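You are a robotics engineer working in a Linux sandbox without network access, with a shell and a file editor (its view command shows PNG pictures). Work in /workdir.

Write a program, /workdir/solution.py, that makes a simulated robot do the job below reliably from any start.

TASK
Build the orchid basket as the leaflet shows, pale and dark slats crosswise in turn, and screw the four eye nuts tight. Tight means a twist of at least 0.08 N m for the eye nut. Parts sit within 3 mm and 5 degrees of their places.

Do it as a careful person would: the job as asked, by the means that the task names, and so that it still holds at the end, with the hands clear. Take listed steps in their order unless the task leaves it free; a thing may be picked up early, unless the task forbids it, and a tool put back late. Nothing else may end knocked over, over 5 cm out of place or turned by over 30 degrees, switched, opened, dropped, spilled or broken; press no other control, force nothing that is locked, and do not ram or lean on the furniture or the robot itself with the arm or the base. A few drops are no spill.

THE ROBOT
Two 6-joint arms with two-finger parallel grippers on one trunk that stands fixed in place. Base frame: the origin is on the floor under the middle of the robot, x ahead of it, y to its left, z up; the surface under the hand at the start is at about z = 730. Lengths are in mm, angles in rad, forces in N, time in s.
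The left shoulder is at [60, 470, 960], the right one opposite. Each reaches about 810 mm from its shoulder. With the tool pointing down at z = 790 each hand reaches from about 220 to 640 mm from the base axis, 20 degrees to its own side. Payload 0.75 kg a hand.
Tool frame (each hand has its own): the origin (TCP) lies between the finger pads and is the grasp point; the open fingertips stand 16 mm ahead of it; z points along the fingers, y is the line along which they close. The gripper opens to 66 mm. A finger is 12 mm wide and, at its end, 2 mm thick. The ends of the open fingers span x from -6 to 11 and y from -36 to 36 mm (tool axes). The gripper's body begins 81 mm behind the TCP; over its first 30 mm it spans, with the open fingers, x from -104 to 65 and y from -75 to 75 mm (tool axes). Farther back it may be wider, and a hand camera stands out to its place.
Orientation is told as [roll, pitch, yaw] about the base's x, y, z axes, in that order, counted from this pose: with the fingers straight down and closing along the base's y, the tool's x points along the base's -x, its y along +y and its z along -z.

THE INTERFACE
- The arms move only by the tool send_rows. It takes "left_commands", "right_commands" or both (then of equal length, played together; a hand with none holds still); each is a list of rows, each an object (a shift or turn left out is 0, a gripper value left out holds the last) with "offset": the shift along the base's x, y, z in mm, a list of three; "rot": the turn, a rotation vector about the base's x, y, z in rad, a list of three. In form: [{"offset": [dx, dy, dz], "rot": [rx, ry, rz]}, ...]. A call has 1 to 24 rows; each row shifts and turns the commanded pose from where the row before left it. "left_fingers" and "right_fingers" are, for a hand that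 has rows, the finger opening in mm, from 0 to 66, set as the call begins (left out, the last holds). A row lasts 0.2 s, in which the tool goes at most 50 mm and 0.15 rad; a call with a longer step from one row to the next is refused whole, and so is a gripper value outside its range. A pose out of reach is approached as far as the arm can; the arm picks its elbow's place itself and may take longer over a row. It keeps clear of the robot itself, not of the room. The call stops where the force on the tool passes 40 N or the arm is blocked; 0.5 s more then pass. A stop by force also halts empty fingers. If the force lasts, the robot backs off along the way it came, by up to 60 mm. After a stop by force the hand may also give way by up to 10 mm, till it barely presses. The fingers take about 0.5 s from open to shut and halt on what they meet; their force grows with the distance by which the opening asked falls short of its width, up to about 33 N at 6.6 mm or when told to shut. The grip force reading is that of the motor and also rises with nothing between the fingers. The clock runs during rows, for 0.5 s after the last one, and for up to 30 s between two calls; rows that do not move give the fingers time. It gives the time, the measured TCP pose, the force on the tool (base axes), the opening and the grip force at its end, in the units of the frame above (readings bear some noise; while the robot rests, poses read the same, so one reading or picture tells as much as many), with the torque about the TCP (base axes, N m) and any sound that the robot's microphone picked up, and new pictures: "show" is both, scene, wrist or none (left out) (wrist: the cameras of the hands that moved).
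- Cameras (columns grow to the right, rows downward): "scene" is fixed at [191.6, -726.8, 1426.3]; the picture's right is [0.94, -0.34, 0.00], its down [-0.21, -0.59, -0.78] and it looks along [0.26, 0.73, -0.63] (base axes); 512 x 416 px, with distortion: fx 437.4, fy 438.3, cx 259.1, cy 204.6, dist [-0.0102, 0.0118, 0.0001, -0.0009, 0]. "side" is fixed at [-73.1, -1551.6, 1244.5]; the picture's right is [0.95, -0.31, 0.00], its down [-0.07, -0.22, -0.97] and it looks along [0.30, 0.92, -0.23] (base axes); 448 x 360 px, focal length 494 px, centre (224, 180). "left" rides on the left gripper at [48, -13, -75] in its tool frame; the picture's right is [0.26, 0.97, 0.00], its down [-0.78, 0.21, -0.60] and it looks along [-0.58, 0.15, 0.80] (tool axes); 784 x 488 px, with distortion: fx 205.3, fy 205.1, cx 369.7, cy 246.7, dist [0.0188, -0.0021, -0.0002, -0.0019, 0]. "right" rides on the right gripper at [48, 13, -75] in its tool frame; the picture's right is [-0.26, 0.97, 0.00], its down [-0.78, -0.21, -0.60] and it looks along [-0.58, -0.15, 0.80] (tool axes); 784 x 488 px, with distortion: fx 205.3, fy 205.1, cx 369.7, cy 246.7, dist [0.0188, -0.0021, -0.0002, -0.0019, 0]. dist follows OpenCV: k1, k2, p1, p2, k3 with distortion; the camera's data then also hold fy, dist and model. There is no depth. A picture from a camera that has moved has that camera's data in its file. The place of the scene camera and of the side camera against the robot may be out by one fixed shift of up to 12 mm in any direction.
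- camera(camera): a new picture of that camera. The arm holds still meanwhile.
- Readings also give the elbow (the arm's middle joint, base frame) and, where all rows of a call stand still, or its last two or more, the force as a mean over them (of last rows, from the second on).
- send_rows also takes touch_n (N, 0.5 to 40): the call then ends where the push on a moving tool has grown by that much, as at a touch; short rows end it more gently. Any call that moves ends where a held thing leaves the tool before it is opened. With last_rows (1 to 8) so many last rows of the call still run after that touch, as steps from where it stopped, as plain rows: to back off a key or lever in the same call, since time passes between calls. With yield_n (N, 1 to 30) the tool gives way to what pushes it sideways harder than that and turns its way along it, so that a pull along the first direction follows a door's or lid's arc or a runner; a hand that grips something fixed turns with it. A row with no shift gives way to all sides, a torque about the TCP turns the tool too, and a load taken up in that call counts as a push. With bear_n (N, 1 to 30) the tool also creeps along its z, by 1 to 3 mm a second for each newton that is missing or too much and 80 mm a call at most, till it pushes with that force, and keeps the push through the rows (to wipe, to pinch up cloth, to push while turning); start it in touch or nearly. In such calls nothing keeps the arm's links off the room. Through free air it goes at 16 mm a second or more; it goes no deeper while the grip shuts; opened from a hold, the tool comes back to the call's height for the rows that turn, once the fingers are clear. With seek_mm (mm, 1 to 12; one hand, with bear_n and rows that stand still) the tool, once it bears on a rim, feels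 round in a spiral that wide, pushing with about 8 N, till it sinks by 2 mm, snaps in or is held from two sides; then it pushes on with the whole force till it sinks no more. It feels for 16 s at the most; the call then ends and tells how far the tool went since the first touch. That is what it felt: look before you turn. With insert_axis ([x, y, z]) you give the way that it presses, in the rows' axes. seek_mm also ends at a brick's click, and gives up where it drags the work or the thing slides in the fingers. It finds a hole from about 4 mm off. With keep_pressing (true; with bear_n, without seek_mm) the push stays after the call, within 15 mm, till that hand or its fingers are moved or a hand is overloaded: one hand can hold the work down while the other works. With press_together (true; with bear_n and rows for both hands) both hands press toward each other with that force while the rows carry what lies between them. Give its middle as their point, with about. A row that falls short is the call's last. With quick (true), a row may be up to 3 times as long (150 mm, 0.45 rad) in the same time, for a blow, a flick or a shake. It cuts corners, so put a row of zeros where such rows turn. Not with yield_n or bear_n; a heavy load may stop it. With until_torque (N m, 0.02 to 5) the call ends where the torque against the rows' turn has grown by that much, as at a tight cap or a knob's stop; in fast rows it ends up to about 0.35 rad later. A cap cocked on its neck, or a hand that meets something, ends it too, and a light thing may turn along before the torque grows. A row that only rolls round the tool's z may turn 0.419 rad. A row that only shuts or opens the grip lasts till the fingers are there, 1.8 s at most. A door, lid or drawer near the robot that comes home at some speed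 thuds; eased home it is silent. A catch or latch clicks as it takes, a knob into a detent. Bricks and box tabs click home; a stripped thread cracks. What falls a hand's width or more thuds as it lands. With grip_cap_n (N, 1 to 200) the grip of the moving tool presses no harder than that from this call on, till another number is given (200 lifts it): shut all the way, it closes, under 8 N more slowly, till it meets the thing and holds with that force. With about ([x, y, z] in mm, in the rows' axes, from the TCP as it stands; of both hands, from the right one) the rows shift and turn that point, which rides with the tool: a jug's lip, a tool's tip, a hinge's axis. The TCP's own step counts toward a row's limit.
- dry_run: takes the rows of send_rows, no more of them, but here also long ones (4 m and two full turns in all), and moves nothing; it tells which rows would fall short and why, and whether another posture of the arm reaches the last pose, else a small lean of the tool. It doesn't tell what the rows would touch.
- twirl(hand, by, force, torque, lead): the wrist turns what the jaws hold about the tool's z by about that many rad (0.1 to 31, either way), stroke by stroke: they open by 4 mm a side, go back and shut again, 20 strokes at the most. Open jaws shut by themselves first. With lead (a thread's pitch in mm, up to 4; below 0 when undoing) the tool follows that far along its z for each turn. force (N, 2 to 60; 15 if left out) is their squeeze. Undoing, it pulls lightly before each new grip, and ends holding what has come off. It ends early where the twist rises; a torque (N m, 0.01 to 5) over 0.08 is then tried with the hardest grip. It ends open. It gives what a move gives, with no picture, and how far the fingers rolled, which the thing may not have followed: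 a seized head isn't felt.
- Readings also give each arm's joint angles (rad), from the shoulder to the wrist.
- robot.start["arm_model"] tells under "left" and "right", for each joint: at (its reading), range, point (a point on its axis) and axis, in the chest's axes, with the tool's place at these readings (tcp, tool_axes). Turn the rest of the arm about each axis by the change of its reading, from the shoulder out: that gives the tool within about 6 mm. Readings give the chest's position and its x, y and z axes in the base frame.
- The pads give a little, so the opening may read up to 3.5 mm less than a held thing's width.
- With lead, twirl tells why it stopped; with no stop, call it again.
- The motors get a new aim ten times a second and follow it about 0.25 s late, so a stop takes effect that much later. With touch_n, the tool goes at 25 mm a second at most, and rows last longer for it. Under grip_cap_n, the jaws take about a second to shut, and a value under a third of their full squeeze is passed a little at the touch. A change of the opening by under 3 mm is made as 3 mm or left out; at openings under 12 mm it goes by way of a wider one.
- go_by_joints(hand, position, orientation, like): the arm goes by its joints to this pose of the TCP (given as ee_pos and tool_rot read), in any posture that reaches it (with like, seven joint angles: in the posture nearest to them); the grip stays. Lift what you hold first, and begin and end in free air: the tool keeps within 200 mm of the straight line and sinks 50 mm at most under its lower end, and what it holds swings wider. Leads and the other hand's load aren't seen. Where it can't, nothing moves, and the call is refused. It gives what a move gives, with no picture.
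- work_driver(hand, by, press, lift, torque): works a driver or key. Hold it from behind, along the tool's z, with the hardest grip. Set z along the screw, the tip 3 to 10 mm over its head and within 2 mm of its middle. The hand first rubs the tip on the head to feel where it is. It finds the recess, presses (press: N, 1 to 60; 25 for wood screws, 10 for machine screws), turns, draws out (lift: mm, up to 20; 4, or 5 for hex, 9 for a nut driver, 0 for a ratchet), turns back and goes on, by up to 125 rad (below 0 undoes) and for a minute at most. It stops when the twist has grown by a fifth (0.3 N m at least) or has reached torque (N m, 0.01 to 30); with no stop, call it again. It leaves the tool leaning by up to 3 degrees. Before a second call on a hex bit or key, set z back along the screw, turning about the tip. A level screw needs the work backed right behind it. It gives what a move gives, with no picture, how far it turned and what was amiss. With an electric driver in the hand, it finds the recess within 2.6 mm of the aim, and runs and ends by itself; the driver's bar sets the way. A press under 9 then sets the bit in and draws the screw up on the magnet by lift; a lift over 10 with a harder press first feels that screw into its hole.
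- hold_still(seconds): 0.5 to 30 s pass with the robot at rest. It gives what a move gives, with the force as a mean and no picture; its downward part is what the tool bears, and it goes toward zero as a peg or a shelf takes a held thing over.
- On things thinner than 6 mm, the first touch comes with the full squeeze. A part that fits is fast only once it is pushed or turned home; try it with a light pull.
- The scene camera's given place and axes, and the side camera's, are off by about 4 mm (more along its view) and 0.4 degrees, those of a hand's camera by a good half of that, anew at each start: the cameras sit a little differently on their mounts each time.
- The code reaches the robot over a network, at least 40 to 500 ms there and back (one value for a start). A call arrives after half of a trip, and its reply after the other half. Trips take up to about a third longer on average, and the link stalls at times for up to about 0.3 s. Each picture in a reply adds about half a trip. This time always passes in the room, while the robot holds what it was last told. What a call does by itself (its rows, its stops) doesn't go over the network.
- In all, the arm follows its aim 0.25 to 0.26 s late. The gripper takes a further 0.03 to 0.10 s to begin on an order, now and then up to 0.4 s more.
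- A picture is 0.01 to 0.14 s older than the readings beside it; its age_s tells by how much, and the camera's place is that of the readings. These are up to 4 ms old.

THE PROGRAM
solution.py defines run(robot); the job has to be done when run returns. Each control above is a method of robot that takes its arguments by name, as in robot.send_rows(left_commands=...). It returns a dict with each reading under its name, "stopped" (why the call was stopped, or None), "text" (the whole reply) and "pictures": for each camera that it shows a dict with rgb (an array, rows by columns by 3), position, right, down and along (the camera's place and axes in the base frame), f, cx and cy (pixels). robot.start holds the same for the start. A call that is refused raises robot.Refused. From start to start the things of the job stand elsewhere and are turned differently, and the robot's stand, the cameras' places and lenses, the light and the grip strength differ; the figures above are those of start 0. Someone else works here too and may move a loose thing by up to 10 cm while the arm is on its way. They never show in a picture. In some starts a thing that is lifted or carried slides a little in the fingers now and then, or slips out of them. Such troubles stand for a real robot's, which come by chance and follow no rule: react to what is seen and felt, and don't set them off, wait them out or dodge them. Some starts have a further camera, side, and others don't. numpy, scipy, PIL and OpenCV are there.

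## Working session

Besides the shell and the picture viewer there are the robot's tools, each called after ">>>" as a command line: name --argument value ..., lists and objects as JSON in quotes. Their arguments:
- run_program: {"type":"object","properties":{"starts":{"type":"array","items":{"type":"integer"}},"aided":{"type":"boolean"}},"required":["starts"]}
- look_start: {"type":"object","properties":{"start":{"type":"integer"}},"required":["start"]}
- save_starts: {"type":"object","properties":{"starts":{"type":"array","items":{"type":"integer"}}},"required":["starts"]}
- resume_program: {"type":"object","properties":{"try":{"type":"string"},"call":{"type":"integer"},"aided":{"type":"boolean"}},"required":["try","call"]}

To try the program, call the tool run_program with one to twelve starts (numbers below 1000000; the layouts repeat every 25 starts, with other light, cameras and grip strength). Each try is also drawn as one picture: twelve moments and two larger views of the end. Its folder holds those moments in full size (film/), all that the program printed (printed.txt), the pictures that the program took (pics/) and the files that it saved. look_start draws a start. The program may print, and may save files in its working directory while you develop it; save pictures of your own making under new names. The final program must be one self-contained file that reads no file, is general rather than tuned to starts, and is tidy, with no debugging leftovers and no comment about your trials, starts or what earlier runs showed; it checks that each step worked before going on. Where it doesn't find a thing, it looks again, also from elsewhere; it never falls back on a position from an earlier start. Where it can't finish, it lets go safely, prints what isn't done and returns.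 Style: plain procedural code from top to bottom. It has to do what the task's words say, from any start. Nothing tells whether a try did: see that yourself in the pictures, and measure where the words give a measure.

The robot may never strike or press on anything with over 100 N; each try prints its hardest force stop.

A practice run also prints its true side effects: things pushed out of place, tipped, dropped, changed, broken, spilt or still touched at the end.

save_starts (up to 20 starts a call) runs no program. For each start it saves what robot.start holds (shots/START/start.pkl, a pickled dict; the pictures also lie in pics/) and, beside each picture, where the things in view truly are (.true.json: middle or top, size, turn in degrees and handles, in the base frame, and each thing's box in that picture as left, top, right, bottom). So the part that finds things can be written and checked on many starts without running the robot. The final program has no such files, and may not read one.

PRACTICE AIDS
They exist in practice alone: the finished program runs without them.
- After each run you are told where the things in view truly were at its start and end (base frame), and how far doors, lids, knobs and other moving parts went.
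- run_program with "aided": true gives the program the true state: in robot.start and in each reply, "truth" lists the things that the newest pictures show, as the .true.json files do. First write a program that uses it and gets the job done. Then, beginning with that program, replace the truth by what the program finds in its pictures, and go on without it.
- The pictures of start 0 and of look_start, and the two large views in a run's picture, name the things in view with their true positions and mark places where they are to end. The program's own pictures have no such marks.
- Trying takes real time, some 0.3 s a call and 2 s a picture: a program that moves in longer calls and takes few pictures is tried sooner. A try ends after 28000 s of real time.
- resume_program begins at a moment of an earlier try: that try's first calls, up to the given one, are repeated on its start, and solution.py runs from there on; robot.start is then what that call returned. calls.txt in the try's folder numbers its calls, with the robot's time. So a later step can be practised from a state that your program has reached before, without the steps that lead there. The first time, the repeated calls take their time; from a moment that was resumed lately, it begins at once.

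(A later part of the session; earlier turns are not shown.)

```bash
cd /workdir; cat > plotlay.py <<'E'
import json,glob,sys,pickle,numpy as np,cv2
W=np.full((5*330,5*440,3),255,np.uint8)
names=set()
for s in range(25):
    th={}
    for f in glob.glob(f'shots/{s}/pics/*.true.json'):
        for t in json.load(open(f))['things']:
            th[(t['name'],tuple(t['centre']))]=t
    ox,oy=440*(s%5),330*(s//5)
    def P(x,y): return (int(ox+220-y*0.38),int(oy+380-x*0.38-30))
    cv2.putText(W,f'{s} n={len(th)}',(ox+5,oy+20),0,0.6,(0,0,0))
    for x in (200,300,400,500,600,700): cv2.line(W,P(x,-560),P(x,560),(230,230,230))
    for y in range(-500,501,100): cv2.line(W,P(200,y),P(700,y),(230,230,230) if y else (150,150,150))
    for t in th.values():
        names.add((t['name'],tuple(t['size']),t['tilt'],tuple(t['foot_top_z'])))
        c=np.array(t['centre'][:2]);a=np.radians(t['yaw']);u=np.array([np.cos(a),np.sin(a)]);v=np.array([-u[1],u[0]])
        L,Wd=t['size'][0]/2,t['size'][1]/2
        pts=np.array([P(*(c+i*L*u+j*Wd*v)) for i,j in((1,1),(1,-1),(-1,-1),(-1,1))])
        col={'pale slat':(80,190,230),'dark slat':(30,30,100)}.get(t['name'],(0,150,0))
        if 'base' in t['name']:
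            cv2.polylines(W,[pts],True,col); cv2.putText(W,f"{t['centre'][0]:.0f},{t['centre'][1]:.0f},{t['yaw']:.0f}",(ox+120,oy+20),0,0.6,(0,0,0))
        else: cv2.fillPoly(W,[pts],col)
cv2.imwrite('/tmp/a.png',W);print(names)
E
python3 plotlay.py
python3 -c "
import pickle
for s in range(40):
    d=pickle.load(open(f'shots/{s}/start.pkl','rb'))
    p=d['pictures']
    print(s,d['left_ee_pos'],d['right_ee_pos'],d['left_tool_rot'],d['right_tool_rot'],d['chest position'],list(p),p['left']['f'],p['left']['rgb'].shape,p['right']['f'],p['scene']['rgb'].shape,p['scene']['f'])
"
```

```text
{('dark slat', (180.0, 16.0, 14.0), 0, (739.0, 753.0)), ('basket base', (180.0, 160.0, 119.0), 0, (739.0, 858.0)), ('pale slat', (180.0, 16.0, 14.0), 0, (739.0, 753.0))}
0 [316.6, 159.9, 1045.4] [342.3, -88.7, 978.4] [0.009, 0.007, 0.0] [-0.012, 0.009, 0.003] [-0.2, 0.1, 959.8] ['scene', 'right', 'left', 'side'] 205.3 (488, 784, 3) 205.3 (416, 512, 3) 437.4
1 [350.8, 279.2, 1021.9] [339.8, -97.9, 1019.3] [0.005, 0.007, -0.002] [-0.007, 0.009, 0.002] [0.0, 0.1, 960.1] ['scene', 'right', 'left', 'side'] 205.3 (488, 784, 3) 205.3 (416, 512, 3) 406.9
2 [348.7, 231.6, 1045.8] [342.9, -88.5, 1010.0] [0.007, 0.007, -0.002] [-0.01, 0.007, 0.0] [0.1, 0.1, 960.0] ['scene', 'right', 'left', 'side'] 205.3 (488, 784, 3) 205.3 (416, 512, 3) 550.8
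3 [262.9, 124.0, 1072.1] [339.1, -103.0, 1031.8] [0.01, 0.005, 0.0] [-0.011, 0.007, 0.0] [0.2, -0.0, 960.0] ['scene', 'right', 'left', 'side'] 205.3 (488, 784, 3) 205.3 (416, 512, 3) 471.2
4 [354.5, 223.2, 1077.6] [276.5, -89.0, 1077.5] [0.009, 0.009, 0.0] [-0.009, 0.003, 0.0] [0.1, -0.0, 959.9] ['scene', 'right', 'left', 'side'] 205.3 (488, 784, 3) 205.3 (416, 512, 3) 397.6
5 [314.8, 163.1, 1050.9] [281.1, -70.0, 1062.7] [0.005, 0.006, -0.002] [-0.009, 0.004, 0.0] [0.0, 0.0, 960.1] ['scene', 'right', 'left', 'side'] 205.3 (488, 784, 3) 205.3 (416, 512, 3) 443.5
6 [386.4, 304.9, 1025.6] [351.3, -45.0, 1030.8] [0.005, 0.011, -0.002] [-0.013, 0.009, 0.002] [0.0, 0.1, 960.2] ['scene', 'right', 'left', 'side'] 205.3 (488, 784, 3) 205.3 (416, 512, 3) 503.6
7 [412.7, 340.4, 1024.0] [347.8, -65.7, 989.8] [0.005, 0.01, -0.002] [-0.013, 0.007, 0.0] [-0.1, -0.0, 960.0] ['scene', 'right', 'left', 'side'] 205.3 (488, 784, 3) 205.3 (416, 512, 3) 364.4
8 [353.7, 224.5, 1082.4] [322.0, -147.0, 1012.3] [0.007, 0.007, -0.002] [-0.009, 0.007, 0.0] [-0.1, -0.1, 960.0] ['scene', 'right', 'left', 'side'] 205.3 (488, 784, 3) 205.3 (416, 512, 3) 383.0
9 [369.5, 195.9, 1036.7] [335.9, -112.5, 1001.8] [0.009, 0.011, -0.002] [-0.009, 0.007, 0.0] [0.2, -0.1, 960.1] ['scene', 'right', 'left', 'side'] 205.3 (488, 784, 3) 205.3 (416, 512, 3) 454.4
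10 [401.5, 246.1, 988.3] [340.3, -96.5, 990.7] [0.005, 0.009, -0.002] [-0.01, 0.007, 0.0] [0.1, -0.0, 960.0] ['scene', 'right', 'left', 'side'] 205.3 (488, 784, 3) 205.3 (416, 512, 3) 382.7
11 [389.5, 245.5, 1052.0] [347.9, -65.7, 1012.6] [0.007, 0.009, -0.002] [-0.012, 0.009, 0.002] [-0.1, 0.0, 959.9] ['scene', 'right', 'left', 'side'] 205.3 (488, 784, 3) 205.3 (416, 512, 3) 419.2
12 [413.5, 395.4, 987.6] [353.7, -18.8, 988.8] [0.0, 0.01, 0.0] [-0.014, 0.007, 0.002] [0.1, -0.0, 959.9] ['scene', 'right', 'left', 'side'] 205.3 (488, 784, 3) 205.3 (416, 512, 3) 422.8
13 [354.6, 222.0, 1056.0] [267.2, -112.4, 1079.8] [0.007, 0.007, -0.002] [-0.011, 0.003, 0.002] [0.1, -0.1, 959.8] ['scene', 'right', 'left', 'side'] 205.3 (488, 784, 3) 205.3 (416, 512, 3) 433.8
14 [404.6, 399.6, 1024.8] [353.4, -8.4, 953.4] [0.003, 0.009, -0.002] [-0.012, 0.009, 0.002] [0.2, -0.1, 960.0] ['scene', 'right', 'left', 'side'] 205.3 (488, 784, 3) 205.3 (416, 512, 3) 513.7
15 [352.3, 225.1, 984.3] [284.0, -61.2, 1053.6] [0.005, 0.007, 0.0] [-0.01, 0.005, 0.002] [0.1, 0.1, 960.0] ['scene', 'right', 'left', 'side'] 205.3 (488, 784, 3) 205.3 (416, 512, 3) 512.5
16 [364.0, 293.8, 985.2] [349.6, -53.2, 1019.2] [0.007, 0.01, -0.002] [-0.012, 0.007, 0.002] [-0.1, -0.0, 959.8] ['scene', 'right', 'left', 'side'] 205.3 (488, 784, 3) 205.3 (416, 512, 3) 550.8
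17 [309.9, 172.4, 1061.3] [268.3, -110.8, 1073.3] [0.009, 0.007, -0.002] [-0.012, 0.007, 0.0] [0.2, -0.0, 960.0] ['scene', 'right', 'left', 'side'] 205.3 (488, 784, 3) 205.3 (416, 512, 3) 381.7
18 [433.2, 343.9, 1045.4] [348.6, -60.5, 1014.4] [0.004, 0.011, 0.0] [-0.013, 0.009, 0.002] [0.0, -0.1, 960.0] ['scene', 'right', 'left', 'side'] 205.3 (488, 784, 3) 205.3 (416, 512, 3) 550.8
19 [310.3, 172.0, 1068.8] [338.4, -104.5, 1045.7] [0.009, 0.005, 0.0] [-0.009, 0.007, 0.002] [0.0, 0.1, 959.8] ['scene', 'right', 'left', 'side'] 205.3 (488, 784, 3) 205.3 (416, 512, 3) 379.0
20 [342.2, 240.1, 1006.2] [345.7, -76.6, 992.7] [0.005, 0.01, 0.0] [-0.012, 0.009, 0.002] [-0.2, -0.0, 959.8] ['scene', 'right', 'left', 'side'] 205.3 (488, 784, 3) 205.3 (416, 512, 3) 424.0
21 [316.4, 159.8, 1037.1] [338.0, -104.3, 989.9] [0.009, 0.007, 0.0] [-0.01, 0.009, 0.0] [-0.1, -0.0, 960.1] ['scene', 'right', 'left', 'side'] 205.3 (488, 784, 3) 205.3 (416, 512, 3) 412.6
22 [435.8, 289.6, 1031.6] [283.4, -62.1, 1072.2] [0.005, 0.011, -0.002] [-0.012, 0.007, 0.002] [0.3, 0.1, 959.9] ['scene', 'right', 'left', 'side'] 205.3 (488, 784, 3) 205.3 (416, 512, 3) 550.8
23 [372.9, 190.0, 1016.3] [378.2, -178.1, 982.9] [0.008, 0.007, -0.002] [-0.009, 0.009, 0.0] [0.2, -0.1, 960.0] ['scene', 'right', 'left', 'side'] 205.3 (488, 784, 3) 205.3 (416, 512, 3) 418.0
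24 [448.4, 297.8, 997.4] [285.0, -52.3, 1082.8] [0.005, 0.01, -0.002] [-0.01, 0.007, 0.002] [-0.0, -0.0, 960.0] ['scene', 'right', 'left', 'side'] 205.3 (488, 784, 3) 205.3 (416, 512, 3) 550.8
25 [370.3, 195.0, 1029.6] [334.9, -114.7, 1035.6] [0.008, 0.009, 0.0] [-0.011, 0.007, 0.002] [0.2, 0.0, 960.1] ['scene', 'right', 'left', 'side'] 205.3 (488, 784, 3) 205.3 (416, 512, 3) 550.8
26 [381.6, 271.7, 992.0] [350.2, -48.3, 1028.4] [0.007, 0.009, -0.002] [-0.009, 0.01, 0.002] [-0.1, -0.2, 959.9] ['scene', 'right', 'left', 'side'] 205.3 (488, 784, 3) 205.3 (416, 512, 3) 365.1
27 [377.1, 248.3, 1056.7] [279.7, -78.3, 1073.8] [0.007, 0.009, -0.002] [-0.009, 0.005, 0.002] [-0.0, -0.2, 960.1] ['scene', 'right', 'left', 'side'] 205.3 (488, 784, 3) 205.3 (416, 512, 3) 419.9
28 [324.9, 140.8, 993.1] [328.1, -133.1, 1036.1] [0.01, 0.007, -0.002] [-0.011, 0.007, 0.002] [-0.1, 0.1, 959.8] ['scene', 'right', 'left', 'side'] 205.3 (488, 784, 3) 205.3 (416, 512, 3) 401.3
29 [348.3, 232.8, 1065.4] [272.1, -101.5, 1058.8] [0.007, 0.009, 0.0] [-0.011, 0.005, 0.0] [0.2, 0.1, 960.1] ['scene', 'right', 'left', 'side'] 205.3 (488, 784, 3) 205.3 (416, 512, 3) 474.1
30 [406.6, 205.4, 1002.4] [268.1, -110.1, 1063.2] [0.007, 0.009, -0.002] [-0.009, 0.005, 0.0] [-0.0, -0.1, 959.8] ['scene', 'right', 'left', 'side'] 205.3 (488, 784, 3) 205.3 (416, 512, 3) 439.7
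31 [344.8, 237.1, 1076.1] [350.7, -47.2, 995.3] [0.007, 0.007, -0.002] [-0.011, 0.009, 0.004] [-0.1, 0.0, 960.0] ['scene', 'right', 'left', 'side'] 205.3 (488, 784, 3) 205.3 (416, 512, 3) 550.8
32 [318.6, 271.7, 1083.7] [342.6, -88.1, 982.4] [0.005, 0.007, 0.0] [-0.012, 0.007, 0.002] [0.0, 0.0, 959.9] ['scene', 'right', 'left', 'side'] 205.3 (488, 784, 3) 205.3 (416, 512, 3) 550.8
33 [365.9, 203.1, 1045.4] [276.4, -86.5, 1052.5] [0.007, 0.007, -0.002] [-0.009, 0.007, 0.0] [0.1, -0.1, 960.0] ['scene', 'right', 'left', 'side'] 205.3 (488, 784, 3) 205.3 (416, 512, 3) 388.6
34 [346.4, 234.6, 1027.6] [338.8, -102.5, 1003.4] [0.005, 0.008, -0.002] [-0.009, 0.007, 0.0] [-0.0, 0.1, 960.1] ['scene', 'right', 'left', 'side'] 205.3 (488, 784, 3) 205.3 (416, 512, 3) 362.9
35 [362.0, 209.6, 1031.7] [272.9, -98.3, 1073.6] [0.007, 0.007, 0.0] [-0.012, 0.005, 0.002] [-0.1, 0.1, 960.0] ['scene', 'right', 'left', 'side'] 205.3 (488, 784, 3) 205.3 (416, 512, 3) 370.9
36 [353.5, 224.4, 1003.9] [352.3, -32.8, 1000.8] [0.007, 0.005, -0.002] [-0.012, 0.007, 0.002] [-0.1, 0.1, 959.9] ['scene', 'right', 'left', 'side'] 205.3 (488, 784, 3) 205.3 (416, 512, 3) 389.6
37 [388.5, 389.4, 1062.3] [286.3, -50.9, 1076.8] [0.002, 0.011, 0.0] [-0.011, 0.005, 0.002] [-0.1, -0.0, 959.9] ['scene', 'right', 'left', 'side'] 205.3 (488, 784, 3) 205.3 (416, 512, 3) 412.5
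38 [384.8, 163.2, 987.8] [338.3, -104.8, 1043.6] [0.007, 0.009, -0.002] [-0.011, 0.007, 0.002] [0.2, 0.0, 959.8] ['scene', 'right', 'left', 'side'] 205.3 (488, 784, 3) 205.3 (416, 512, 3) 446.5
39 [407.2, 320.4, 1077.2] [352.9, -21.9, 953.8] [0.005, 0.009, -0.002] [-0.012, 0.007, 0.002] [0.1, 0.0, 959.9] ['scene', 'right', 'left', 'side'] 205.3 (488, 784, 3) 205.3 (416, 512, 3) 410.1
```

View /tmp/a.png

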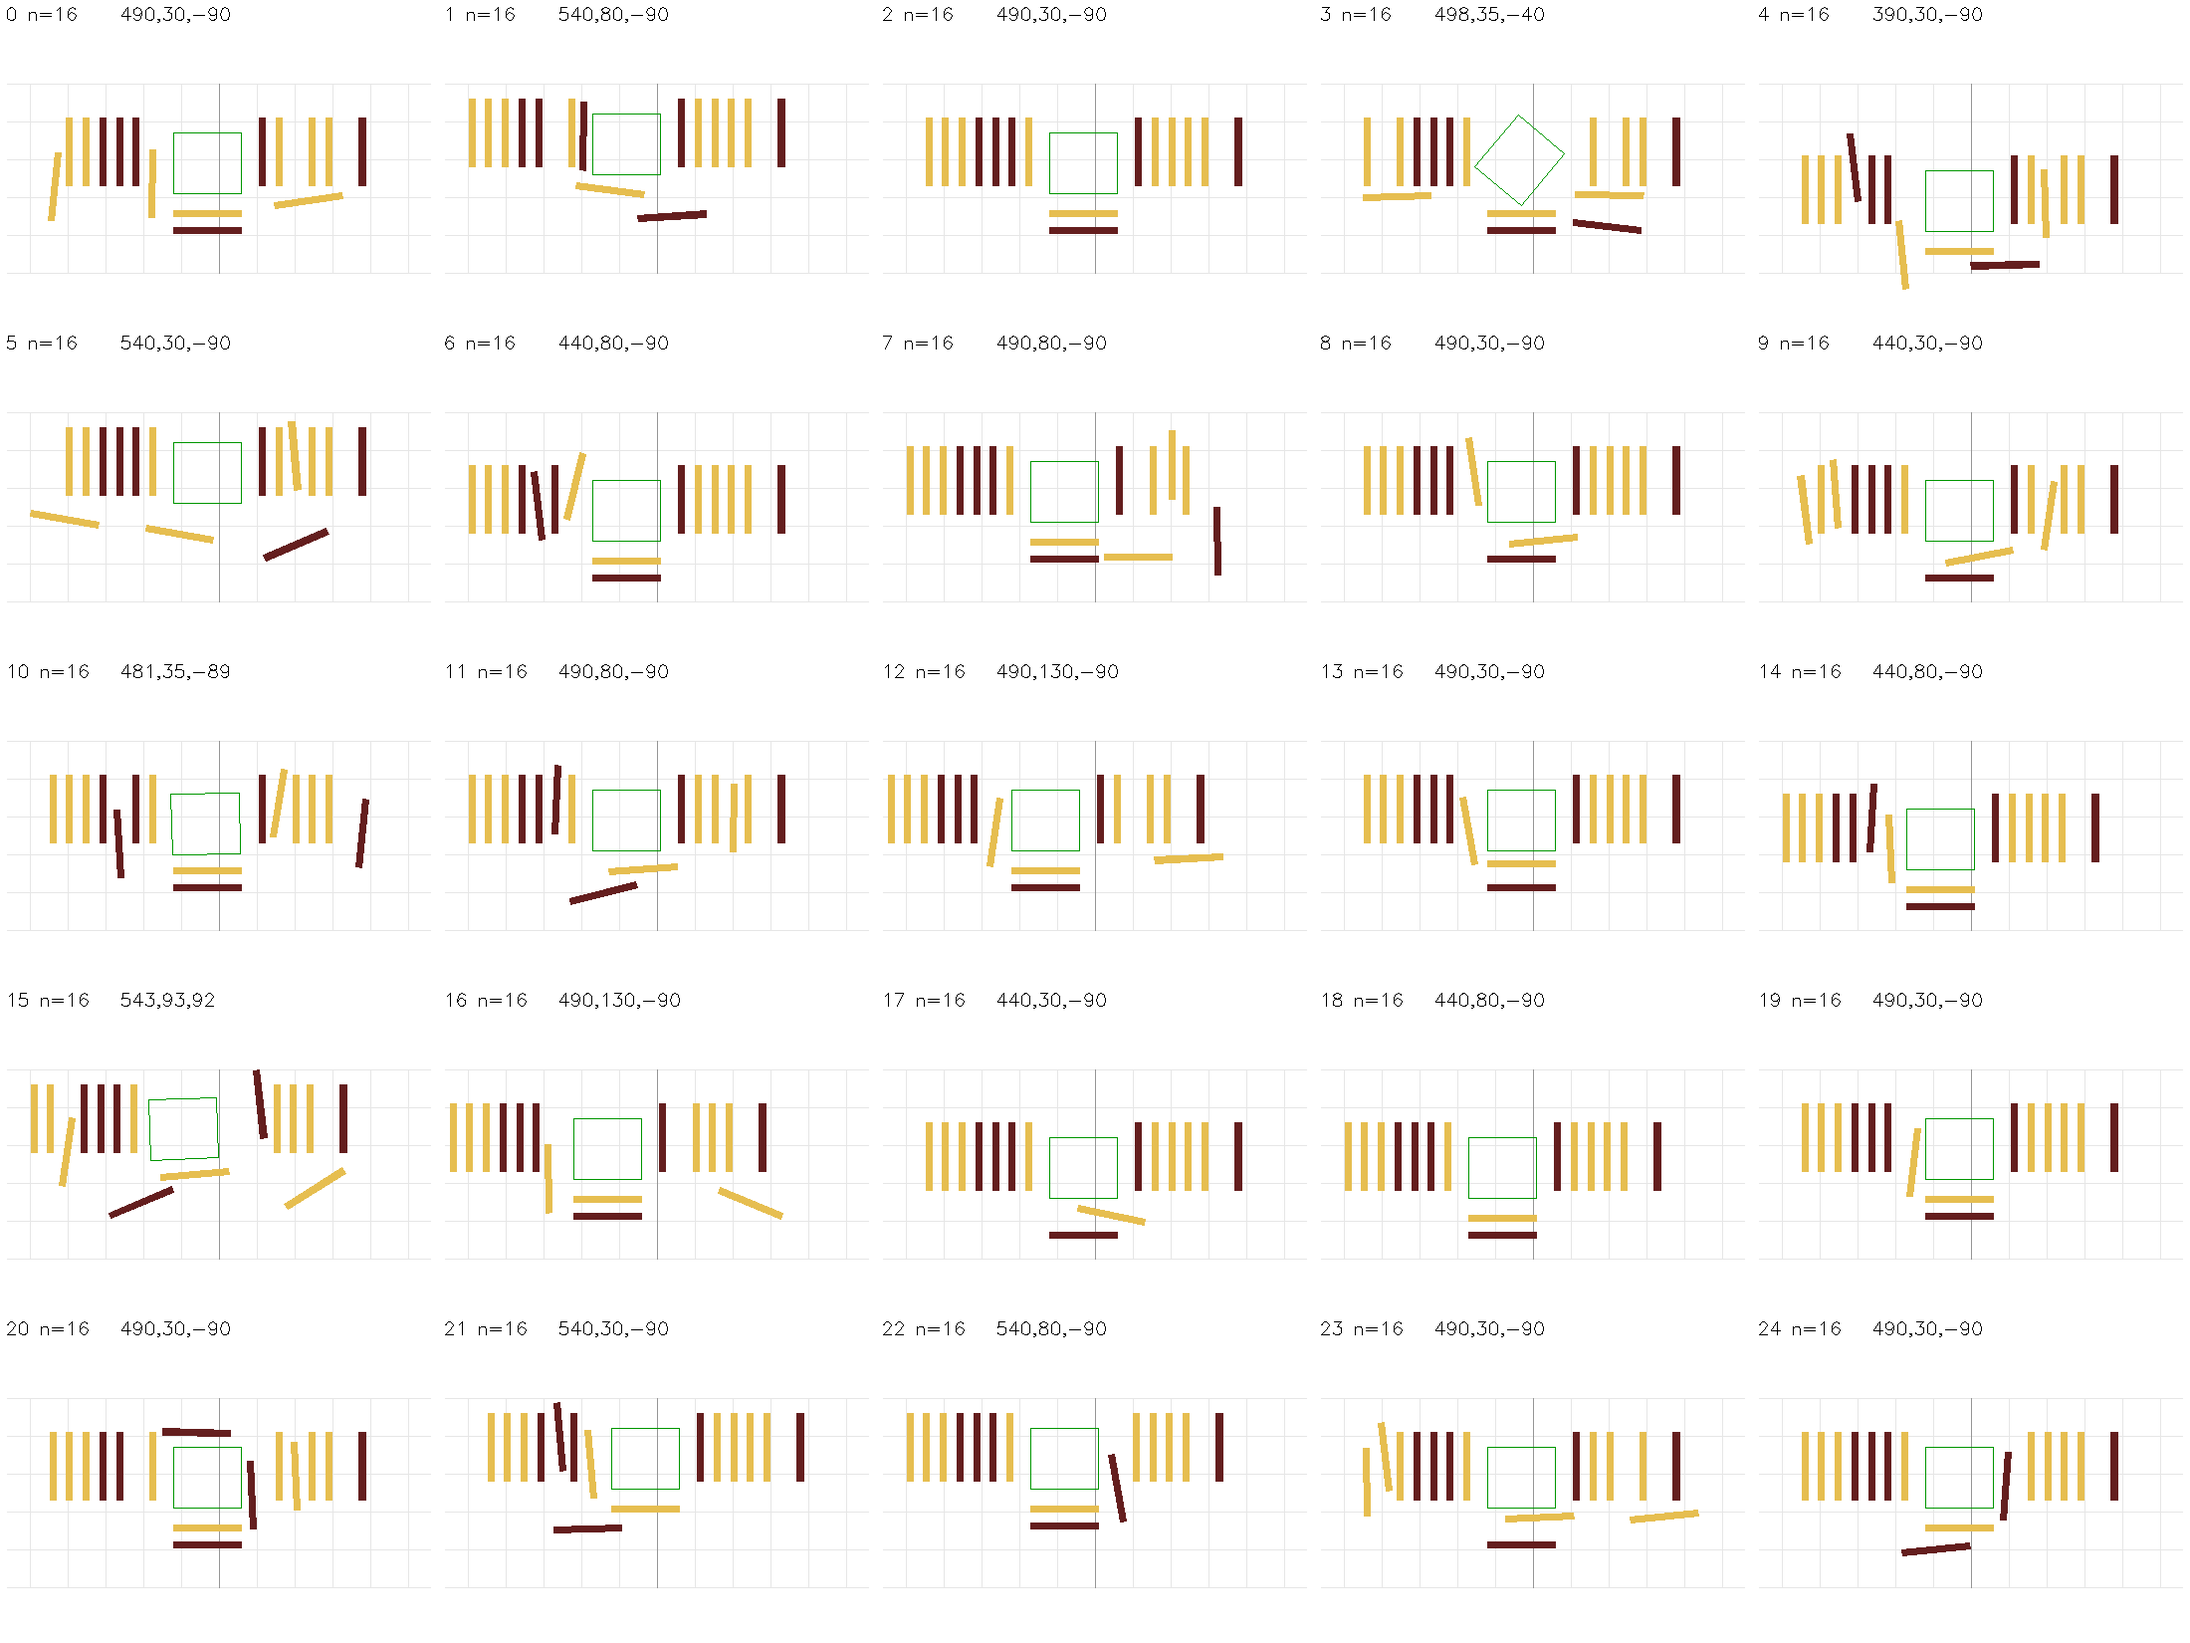

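View /workdir/shots/0/pics/000_right.png

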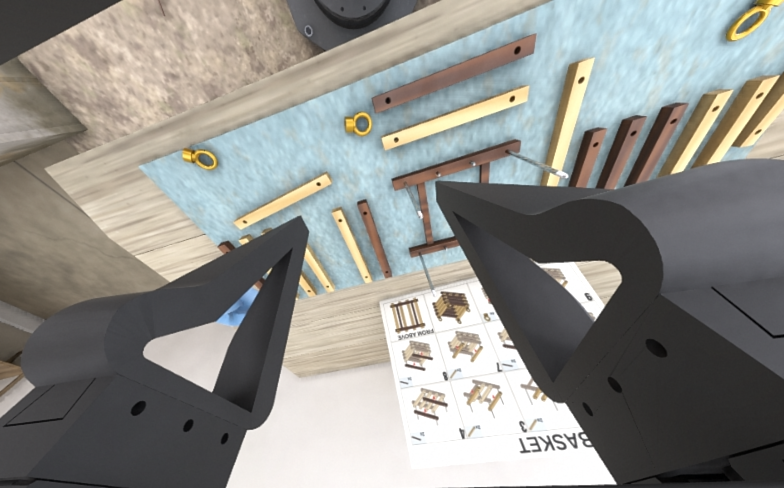

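```bash
mkdir -p /workdir/dev; cd /workdir; cat > dev/lib0.py <<'E'
import numpy as np, cv2, pickle, time
from scipy.spatial.transform import Rotation as Rot
R0=np.diag([-1.,1,-1])
def rpy(r,p,y): return Rot.from_euler('xyz',[r,p,y]).as_matrix()@R0
def pose(st,h): return np.array(st[h+'_ee_pos']), rpy(*st[h+'_tool_rot'])
def rv(R): return Rot.from_matrix(R).as_rotvec()
class S: pass
def brief(st,h): return f"t={st['time_s']} {h} pos={st[h+'_ee_pos']} rot={st[h+'_tool_rot']} F={st[h+'_force']} T={st[h+'_torque']} w={st[h+'_grip_width']} ff={st[h+'_finger_force']} q={st[h+'_joint angles']} stop={st['stopped']}"
def move(robot,h,p,R,step=30,astep=0.12,**kw):
    p0,Rc=pose(S.st,h)
    d=np.array(p)-p0; r=rv(R@Rc.T)
    n=int(max(1,np.ceil(np.linalg.norm(d)/step),np.ceil(np.linalg.norm(r)/astep)))
    rows=[{'offset':list(d/n),'rot':list(r/n)}]*n
    while rows:
        S.st=robot.send_rows(**{h+'_commands':rows[:24]},**(kw if len(rows)<=24 else {}))
        rows=rows[24:]
    print('move',np.round(p,1),brief(S.st,h))
    return S.st
S.n=0
def snap(robot,h,name):
    r=robot.camera(camera=h)
    pickle.dump({'pic':r['pictures'][h],'st':{k:v for k,v in S.st.items() if k!='pictures'},'r':{k:v for k,v in r.items() if k!='pictures'}},open(f'{name}.pkl','wb'))
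    return r
E
cat dev/lib0.py > solution.py; cat >> solution.py <<'E'
def run(robot):
    S.st=robot.start
    import os; print(os.getcwd(), os.cpu_count(), [a for a in dir(robot) if a[0]!='_'])
    for i in range(3):
        S.st=robot.send_rows(right_commands=[{'offset':[0,0,0]}]); print(brief(S.st,'right'))
    for i in range(5):
        S.st=robot.send_rows(right_commands=[{'offset':[1,0,0]}]); print(brief(S.st,'right'))
    for i in range(5):
        S.st=robot.send_rows(right_commands=[{'offset':[-1,0,0]}]); print(brief(S.st,'right'))
    print(S.st['text'])
    move(robot,'left',[350,350,1000],rpy(0,0,0))
    move(robot,'right',[490,30,950],rpy(0,0,0)); r=snap(robot,'right','a0'); print(r['text'], list(r))
    move(robot,'right',[620,0,980],rpy(0,-0.6,0)); snap(robot,'right','a1')
    move(robot,'right',[680,0,960],rpy(0,-1.0,0)); snap(robot,'right','a2')
    robot.camera(camera='scene')
    move(robot,'right',[680,-70,960],rpy(0,-1.0,0)); snap(robot,'right','a3')
    move(robot,'right',[680,70,960],rpy(0,-1.0,0)); snap(robot,'right','a4')
    move(robot,'right',[600,0,960],rpy(0,0,0))
    move(robot,'right',[440,30,890],rpy(0,0,0)); snap(robot,'right','a5')
    move(robot,'right',[420,30,890],rpy(0,0,1.2)); snap(robot,'right','a6')
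    move(robot,'right',[340,-100,890],rpy(0,0,0))
    move(robot,'right',[340,-100,790],rpy(0,0,0)); snap(robot,'right','a7')
    move(robot,'right',[340,-100,950],rpy(0,0,0))
E
```

```text
(no output)
```

>>> run_program --starts '[0]' --aided true

```text
start 0: the program ran to its end; ended at 33 s after 34 calls; force stops 2, the hardest at 40 N; side effects: none; picture: runs/003_start0/film.png
truly, at the start (base frame, mm): basket base middle [490.0, 30.0, 798.0], turned -90.0 degrees; pale slat middle [435.0, 176.0, 746.0], turned 179.0 degrees; pale slat middle [391.0, -237.0, 746.0], turned 99.0 degrees; pale slat middle [520.0, 351.0, 746.0], turned 0.0 degrees; pale slat middle [357.0, 30.0, 746.0], turned -90.0 degrees; dark slat middle [520.0, -115.0, 746.0], turned 0.0 degrees; dark slat middle [520.0, 307.0, 746.0], turned 0.0 degrees; pale slat middle [520.0, -159.0, 746.0], turned 0.0 degrees; pale slat middle [520.0, 395.0, 746.0], turned 0.0 degrees; dark slat middle [313.0, 30.0, 746.0], turned -90.0 degrees; dark slat middle [520.0, 263.0, 746.0], turned 0.0 degrees; pale slat middle [520.0, -291.0, 746.0], turned 0.0 degrees; pale slat middle [428.0, 434.0, 746.0], turned -6.0 degrees; dark slat middle [520.0, 219.0, 746.0], turned 0.0 degrees; dark slat middle [520.0, -379.0, 746.0], turned 0.0 degrees; pale slat middle [520.0, -247.0, 746.0], turned 0.0 degrees
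truly, at the end (base frame, mm): basket base middle [490.0, 30.0, 798.0], turned -90.0 degrees; pale slat middle [435.0, 176.0, 746.0], turned 179.0 degrees; pale slat middle [391.0, -237.0, 746.0], turned 99.0 degrees; pale slat middle [520.0, 351.0, 746.0], turned 0.0 degrees; pale slat middle [357.0, 30.0, 746.0], turned -90.0 degrees; dark slat middle [520.0, -115.0, 746.0], turned 0.0 degrees; dark slat middle [520.0, 307.0, 746.0], turned 0.0 degrees; pale slat middle [520.0, -159.0, 746.0], turned 0.0 degrees; pale slat middle [520.0, 395.0, 746.0], turned 0.0 degrees; dark slat middle [313.0, 30.0, 746.0], turned -90.0 degrees; dark slat middle [520.0, 263.0, 746.0], turned 0.0 degrees; pale slat middle [520.0, -291.0, 746.0], turned 0.0 degrees; pale slat middle [428.0, 434.0, 746.0], turned -6.0 degrees; dark slat middle [520.0, 219.0, 746.0], turned 0.0 degrees; dark slat middle [520.0, -379.0, 746.0], turned 0.0 degrees; pale slat middle [520.0, -247.0, 746.0], turned 0.0 degrees
 [620   0 980] t=17.4 right pos=[417.6, -25.2, 964.6] rot=[0.0, -0.005, 0.002] F=[-4.9, -5.8, 0.0] T=[0.22, -0.07, 0.0] w=65.9 ff=0.1 q=[0.895, 1.009, 0.0, 0.239, -0.003, 1.89, 0.89] stop=None
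move [680   0 960] t=18.8 right pos=[426.3, -25.9, 964.1] rot=[0.0, -0.042, 0.002] F=[-3.8, -3.8, 0.8] T=[0.27, -0.08, -0.01] w=65.9 ff=0.0 q=[0.894, 1.018, 0.0, 0.225, -0.035, 1.873, 0.88] stop=None
move [680 -70 960] t=21.8 right pos=[558.7, -54.7, 931.9] rot=[-0.073, -0.491, 0.042] F=[21.6, 22.3, 9.1] T=[0.11, -0.1, 0.07] w=65.9 ff=0.0 q=[0.812, 1.154, 0.0, 0.147, -0.389, 1.531, 0.74] stop=stopped in row 7 (right hand): the force on the tool passed its limit at 40 N (the readings are from after the stop); the commanded pose is now the measured one
move [680  70 960] t=23.1 right pos=[560.4, -55.4, 910.6] rot=[-0.105, -0.478, 0.061] F=[1.6, 0.3, -3.7] T=[-0.12, 0.27, -0.1] w=65.9 ff=0.1 q=[0.812, 1.168, 0.0, 0.188, -0.4, 1.501, 0.745] stop=None
move [600   0 960] t=24.5 right pos=[560.4, -55.4, 910.8] rot=[-0.103, -0.478, 0.061] F=[2.5, 1.2, -3.6] T=[-0.11, 0.26, -0.04] w=65.9 ff=0.0 q=[0.812, 1.166, 0.0, 0.19, -0.4, 1.501, 0.745] stop=None
move [440  30 890] t=25.9 right pos=[549.7, -52.0, 904.0] rot=[-0.106, -0.442, 0.054] F=[1.3, 1.8, -5.0] T=[-0.26, 0.11, -0.09] w=65.9 ff=0.1 q=[0.822, 1.175, 0.0, 0.185, -0.38, 1.532, 0.757] stop=None
move [420  30 890] t=28.2 right pos=[493.9, -15.6, 904.1] rot=[-0.077, -0.225, 0.553] F=[0.9, 1.3, -4.0] T=[-0.26, 0.15, -0.08] w=65.9 ff=0.0 q=[0.852, 1.154, 0.0, 0.178, -0.14, 1.618, 0.288] stop=None
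move [ 340 -100  890] t=30.1 right pos=[457.6, -39.3, 893.9] rot=[-0.127, -0.025, 0.459] F=[-2.1, -0.7, 9.4] T=[0.23, -0.08, 0.01] w=65.9 ff=0.2 q=[0.869, 1.154, 0.0, 0.199, -0.131, 1.815, 0.38] stop=stopped in row 4 (right hand): the arm was blocked; the commanded pose is now the measured one
move [ 340 -100  790] t=31.4 right pos=[450.2, -46.5, 887.3] rot=[-0.155, 0.024, 0.433] F=[0.7, 1.3, 3.5] T=[-0.21, 0.14, -0.08] w=65.9 ff=0.0 q=[0.871, 1.18, 0.0, 0.171, -0.136, 1.876, 0.4] stop=stopped in row 2 (right hand): the arm was blocked; the commanded pose is now the measured one
move [ 340 -100  950] t=33.0 right pos=[434.8, -57.9, 896.9] rot=[-0.192, 0.096, 0.38] F=[-0.6, -1.6, 6.3] T=[0.25, -0.11, 0.06] w=65.9 ff=0.1 q=[0.878, 1.154, 0.0, 0.199, -0.133, 1.963, 0.445] stop=stopped in row 2 (right hand): the force on the tool passed its limit at 40 N (the readings are from after the stop); the commanded pose is now the measured one
```

```bash
cd /workdir; ls runs runs/003_start0 runs/003_start0/*/; cat runs/003_start0/printed.txt | cut -c1-420; cat runs/003_start0/calls.txt | head -5
```

```text
runs:
003_start0

runs/003_start0:
a0.pkl
a1.pkl
a2.pkl
a3.pkl
a4.pkl
a5.pkl
a6.pkl
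a7.pkl
calls.txt
film
film.png
pics
printed.txt
solution.py

runs/003_start0/film/:
00_0s.png
01_6s.png
02_6s.png
03_11s.png
04_17s.png
05_17s.png
06_19s.png
07_19s.png
08_24s.png
09_30s.png
10_30s.png
11_33s.png

runs/003_start0/pics/:
000_left.json
000_left.png
000_right.json
000_right.png
000_scene.json
000_scene.png
000_side.json
000_side.png
018_right.json
018_right.png
021_right.json
021_right.png
023_right.json
023_right.png
024_scene.json
024_scene.png
026_right.json
026_right.png
028_right.json
028_right.png
032_right.json
032_right.png
034_right.json
034_right.png
038_right.json
038_right.png
/workdir/runs/003_start0 2 ['Refused', 'start']
t=0.9 right pos=[342.5, -88.4, 978.2] rot=[-0.01, 0.007, 0.003] F=[5.9, 6.6, 3.9] T=[-0.21, 0.16, 0.03] w=65.9 ff=0.0 q=[0.934, 0.429, 0.0, 1.243, 0.0, 1.484, 0.93] stop=None
t=1.8 right pos=[342.4, -88.4, 978.0] rot=[-0.01, 0.007, 0.003] F=[5.1, 6.0, 3.4] T=[-0.21, 0.19, 0.04] w=65.9 ff=0.0 q=[0.934, 0.428, 0.0, 1.243, 0.0, 1.484, 0.93] stop=None
t=2.8 right pos=[342.3, -88.5, 977.9] rot=[-0.01, 0.007, 0.003] F=[3.5, 5.0, 3.1] T=[-0.18, 0.19, -0.01] w=65.9 ff=0.1 q=[0.934, 0.428, 0.0, 1.244, 0.0, 1.484, 0.93] stop=None
t=3.7 right pos=[342.4, -88.5, 978.1] rot=[-0.01, 0.007, 0.003] F=[-2.6, -2.7, -1.4] T=[0.09, -0.03, -0.04] w=65.9 ff=0.2 q=[0.934, 0.428, 0.0, 1.244, 0.0, 1.484, 0.93] stop=None
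t=4.7 right pos=[342.5, -88.4, 978.3] rot=[-0.01, 0.007, 0.003] F=[-4.4, -6.0, -3.6] T=[0.17, -0.08, -0.04] w=65.9 ff=0.1 q=[0.934, 0.429, 0.0, 1.243, 0.0, 1.484, 0.93] stop=None
t=5.6 right pos=[343.3, -88.6, 978.5] rot=[-0.01, 0.007, 0.003] F=[-7.2, -8.4, -4.0] T=[0.21, -0.12, -0.05] w=65.9 ff=0.1 q=[0.932, 0.429, 0.0, 1.243, 0.0, 1.484, 0.929] stop=None
t=6.6 right pos=[343.7, -89.0, 978.6] rot=[-0.01, 0.007, 0.003] F=[-5.8, -6.7, -2.6] T=[0.1, -0.01, -0.01] w=65.9 ff=0.1 q=[0.93, 0.429, 0.0, 1.241, 0.0, 1.484, 0.927] stop=None
t=7.5 right pos=[344.4, -89.5, 979.0] rot=[-0.01, 0.007, 0.002] F=[-8.0, -9.4, -4.4] T=[0.23, -0.11, 0.0] w=65.9 ff=0.0 q=[0.929, 0.429, 0.0, 1.241, 0.0, 1.485, 0.925] stop=None
t=8.5 right pos=[344.6, -89.4, 979.2] rot=[-0.01, 0.007, 0.002] F=[-4.0, -4.9, -3.0] T=[0.03, -0.03, -0.03] w=65.9 ff=0.0 q=[0.929, 0.429, 0.0, 1.239, 0.0, 1.485, 0.925] stop=None
t=9.5 right pos=[344.7, -89.4, 979.3] rot=[-0.009, 0.007, 0.002] F=[-1.1, -1.4, -0.5] T=[-0.13, 0.11, -0.05] w=65.9 ff=0.1 q=[0.929, 0.429, 0.0, 1.239, 0.0, 1.485, 0.925] stop=None
t=10.4 right pos=[344.7, -89.4, 979.3] rot=[-0.009, 0.007, 0.002] F=[0.6, 1.3, 1.0] T=[-0.05, 0.07, -0.04] w=65.9 ff=0.0 q=[0.929, 0.429, 0.0, 1.239, 0.0, 1.485, 0.925] stop=None
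t=11.4 right pos=[344.5, -89.3, 979.2] rot=[-0.01, 0.007, 0.004] F=[3.7, 5.2, 2.8] T=[-0.11, 0.12, 0.03] w=65.9 ff=0.1 q=[0.929, 0.429, 0.0, 1.239, 0.0, 1.485, 0.925] stop=None
t=12.3 right pos=[343.6, -88.9, 978.2] rot=[-0.009, 0.007, 0.005] F=[5.8, 7.6, 4.0] T=[-0.23, 0.17, 0.0] w=65.9 ff=0.0 q=[0.932, 0.429, 0.0, 1.243, 0.0, 1.482, 0.927] stop=None
time_s: 12.3
left_ee_pos: [316.5, 159.8, 1045.4]
left_tool_rot: [0.009, 0.007, -0.002]
left_force: [0.3, -0.6, 2.0]
left_torque: [-0.01, 0.03, 0.0]
left_grip_width: 65.9
left_finger_force: 0.1
left_joint angles: [0.88, 0.154, 0.0, 1.424, 0.0, 1.574, 0.878]
left_elbow: [126.9, 389.1, 1247.1]
right_ee_pos: [343.6, -88.9, 978.2]
right_tool_rot: [-0.009, 0.007, 0.005]
right_force: [5.8, 7.6, 4.0]
right_torque: [-0.23, 0.17, 0.0]
right_grip_width: 65.9
right_finger_force: 0.0
right_joint angles: [0.932, 0.429, 0.0, 1.243, 0.0, 1.482, 0.927]
right_elbow: [166.8, -325.9, 1208.0]
right joints allow a turn about the tool's z of: [2.094, -3.84]
chest position: [-0.2, 0.1, 959.8]
chest axes: [[1.0, 0.0, 0.0], [0.0, 1.0, 0.0], [0.0, 0.0, 1.0]]
move [ 350  350 1000] t=14.5 left pos=[351.8, 351.2, 1001.5] rot=[-0.002, 0.014, 0.0] F=[10.4, -4.2, 3.1] T=[0.18, 0.19, 0.0] w=65.9 ff=0.0 q=[0.382, -0.117, 0.0, 1.901, 0.007, 1.37, 0.379] stop=None
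move [490  30 950] t=16.1 right pos=[415.1, -25.3, 965.3] rot=[-0.003, 0.002, 0.002] F=[-4.6, -5.0, 0.1] T=[0.07, -0.07, -0.01] w=65.9 ff=0.1 q=[0.897, 1.007, 0.0, 0.243, 0.0, 1.897, 0.894] stop=None
taken ['stopped', 'text', 'taken', 'truth', 'pictures']
move [620   0 980] t=17.4 right pos=[417.6, -25.2, 964.6] rot=[0.0, -0.005, 0.002] F=[-4.9, -5.8, 0.0] T=[0.22, -0.07, 0.0] w=65.9 ff=0.1 q=[0.895, 1.009, 0.0, 0.239, -0.003, 1.89, 0.89] stop=None
move [680   0 960] t=18.8 right pos=[426.3, -25.9, 964.1] rot=[0.0, -0.042, 0.002] F=[-3.8, -3.8, 0.8] T=[0.27, -0.08, -0.01] w=65.9 ff=0.0 q=[0.894, 1.018, 0.0, 0.225, -0.035, 1.873, 0.88] stop=None
move [680 -70 960] t=21.8 right pos=[558.7, -54.7, 931.9] rot=[-0.073, -0.491, 0.042] F=[21.6, 22.3, 9.1] T=[0.11, -0.1, 0.07] w=65.9 ff=0.0 q=[0.812, 1.154, 0.0, 0.147, -0.389, 1.531, 0.74] stop=stopped in row 7 (right hand): the force on the tool passed its limit at 40 N (the readings are from after the stop); the commanded pose is now the measured one
move [680  70 960] t=23.1 right pos=[560.4, -55.4, 910.6] rot=[-0.105, -0.478, 0.061] F=[1.6, 0.3, -3.7] T=[-0.12, 0.27, -0.1] w=65.9 ff=0.1 q=[0.812, 1.168, 0.0, 0.188, -0.4, 1.501, 0.745] stop=None
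move [600   0 960] t=24.5 right pos=[560.4, -55.4, 910.8] rot=[-0.103, -0.478, 0.061] F=[2.5, 1.2, -3.6] T=[-0.11, 0.26, -0.04] w=65.9 ff=0.0 q=[0.812, 1.166, 0.0, 0.19, -0.4, 1.501, 0.745] stop=None
move [440  30 890] t=25.9 right pos=[549.7, -52.0, 904.0] rot=[-0.106, -0.442, 0.054] F=[1.3, 1.8, -5.0] T=[-0.26, 0.11, -0.09] w=65.9 ff=0.1 q=[0.822, 1.175, 0.0, 0.185, -0.38, 1.532, 0.757] stop=None
move [420  30 890] t=28.2 right pos=[493.9, -15.6, 904.1] rot=[-0.077, -0.225, 0.553] F=[0.9, 1.3, -4.0] T=[-0.26, 0.15, -0.08] w=65.9 ff=0.0 q=[0.852, 1.154, 0.0, 0.178, -0.14, 1.618, 0.288] stop=None
move [ 340 -100  890] t=30.1 right pos=[457.6, -39.3, 893.9] rot=[-0.127, -0.025, 0.459] F=[-2.1, -0.7, 9.4] T=[0.23, -0.08, 0.01] w=65.9 ff=0.2 q=[0.869, 1.154, 0.0, 0.199, -0.131, 1.815, 0.38] stop=stopped in row 4 (right hand): the arm was blocked; the commanded pose is now the measured one
move [ 340 -100  790] t=31.4 right pos=[450.2, -46.5, 887.3] rot=[-0.155, 0.024, 0.433] F=[0.7, 1.3, 3.5] T=[-0.21, 0.14, -0.08] w=65.9 ff=0.0 q=[0.871, 1.18, 0.0, 0.171, -0.136, 1.876, 0.4] stop=stopped in row 2 (right hand): the arm was blocked; the commanded pose is now the measured one
move [ 340 -100  950] t=33.0 right pos=[434.8, -57.9, 896.9] rot=[-0.192, 0.096, 0.38] F=[-0.6, -1.6, 6.3] T=[0.25, -0.11, 0.06] w=65.9 ff=0.1 q=[0.878, 1.154, 0.0, 0.199, -0.133, 1.963, 0.445] stop=stopped in row 2 (right hand): the force on the tool passed its limit at 40 N (the readings are from after the stop); the commanded pose is now the measured one
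1 0.9 s send_rows
2 1.8 s send_rows
3 2.8 s send_rows
4 3.7 s send_rows
5 4.7 s send_rows
```

View /workdir/runs/003_start0/film.png

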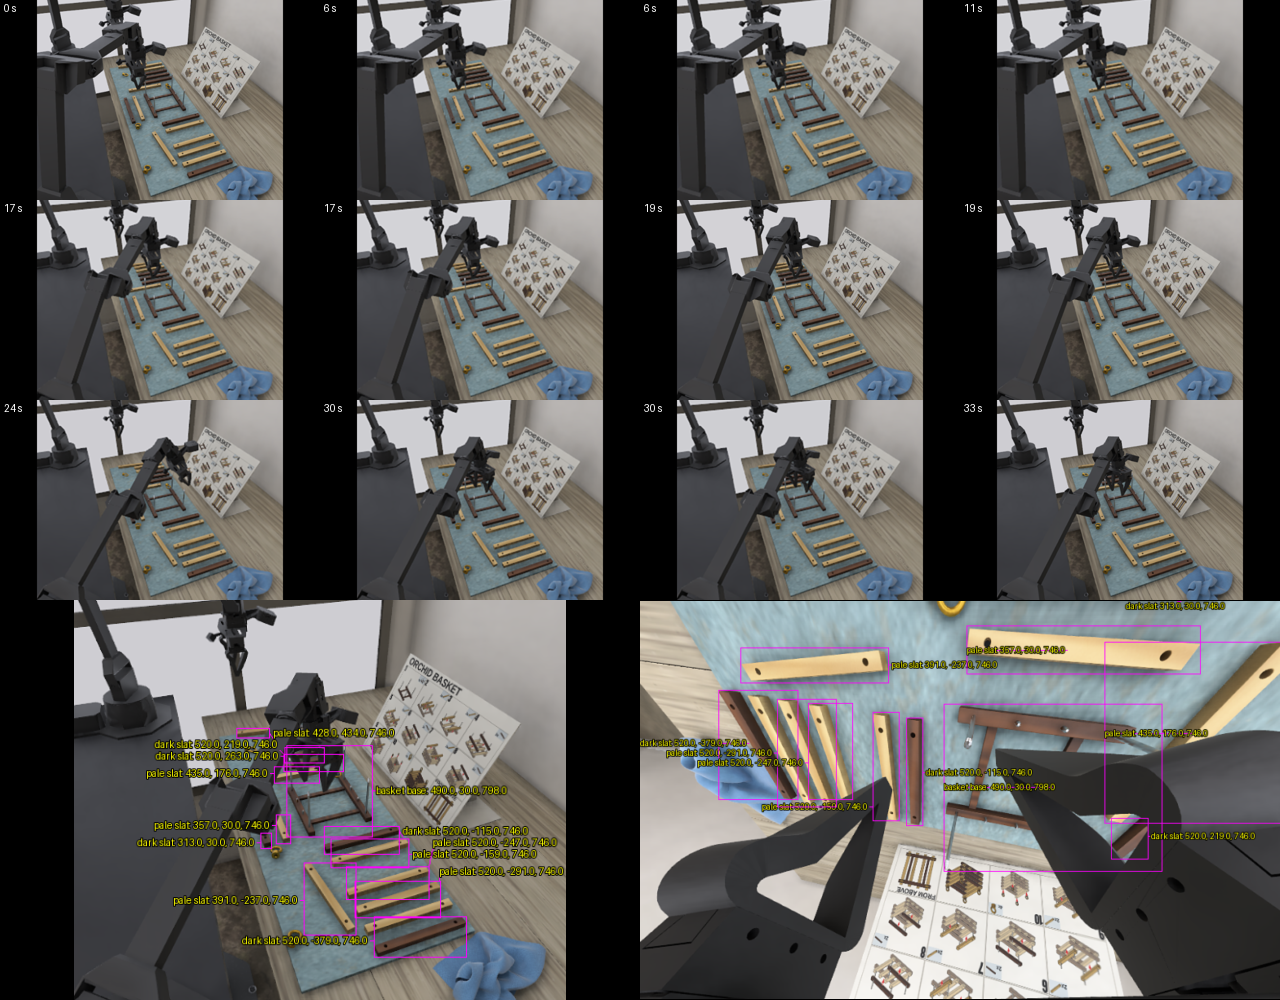

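```bash
cd /workdir; python3 -c "
from PIL import Image
im=Image.open('runs/003_start0/pics/026_right.png').rotate(180).resize((1568,976),Image.LANCZOS); im.save('/tmp/a.png')
import pickle
d=pickle.load(open('runs/003_start0/a3.pkl','rb'))
print(d['r']['truth'] if 'truth' in d['r'] else None)
" | cut -c1-1500
```

```text
[{'name': 'basket base', 'centre': [490.0, 30.0, 798.0], 'size': [180.0, 160.0, 119.0], 'yaw': -90.0, 'tilt': 0, 'foot_top_z': [739.0, 858.0]}, {'name': 'pale slat', 'centre': [435.0, 176.0, 746.0], 'size': [180.0, 16.0, 14.0], 'yaw': 179.0, 'tilt': 0, 'foot_top_z': [739.0, 753.0]}, {'name': 'pale slat', 'centre': [391.0, -237.0, 746.0], 'size': [180.0, 16.0, 14.0], 'yaw': 99.0, 'tilt': 0, 'foot_top_z': [739.0, 753.0]}, {'name': 'pale slat', 'centre': [520.0, 351.0, 746.0], 'size': [180.0, 16.0, 14.0], 'yaw': 0.0, 'tilt': 0, 'foot_top_z': [739.0, 753.0]}, {'name': 'pale slat', 'centre': [357.0, 30.0, 746.0], 'size': [180.0, 16.0, 14.0], 'yaw': -90.0, 'tilt': 0, 'foot_top_z': [739.0, 753.0]}, {'name': 'dark slat', 'centre': [520.0, -115.0, 746.0], 'size': [180.0, 16.0, 14.0], 'yaw': 0.0, 'tilt': 0, 'foot_top_z': [739.0, 753.0]}, {'name': 'dark slat', 'centre': [520.0, 307.0, 746.0], 'size': [180.0, 16.0, 14.0], 'yaw': 0.0, 'tilt': 0, 'foot_top_z': [739.0, 753.0]}, {'name': 'pale slat', 'centre': [520.0, -159.0, 746.0], 'size': [180.0, 16.0, 14.0], 'yaw': 0.0, 'tilt': 0, 'foot_top_z': [739.0, 753.0]}, {'name': 'pale slat', 'centre': [520.0, 395.0, 746.0], 'size': [180.0, 16.0, 14.0], 'yaw': 0.0, 'tilt': 0, 'foot_top_z': [739.0, 753.0]}, {'name': 'dark slat', 'centre': [313.0, 30.0, 746.0], 'size': [180.0, 16.0, 14.0], 'yaw': -90.0, 'tilt': 0, 'foot_top_z': [739.0, 753.0]}, {'name': 'dark slat', 'centre': [520.0, 263.0, 746.0], 'size': [180.0, 16.0, 14.0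], 'yaw': 0.0, 'tilt': 0,
```

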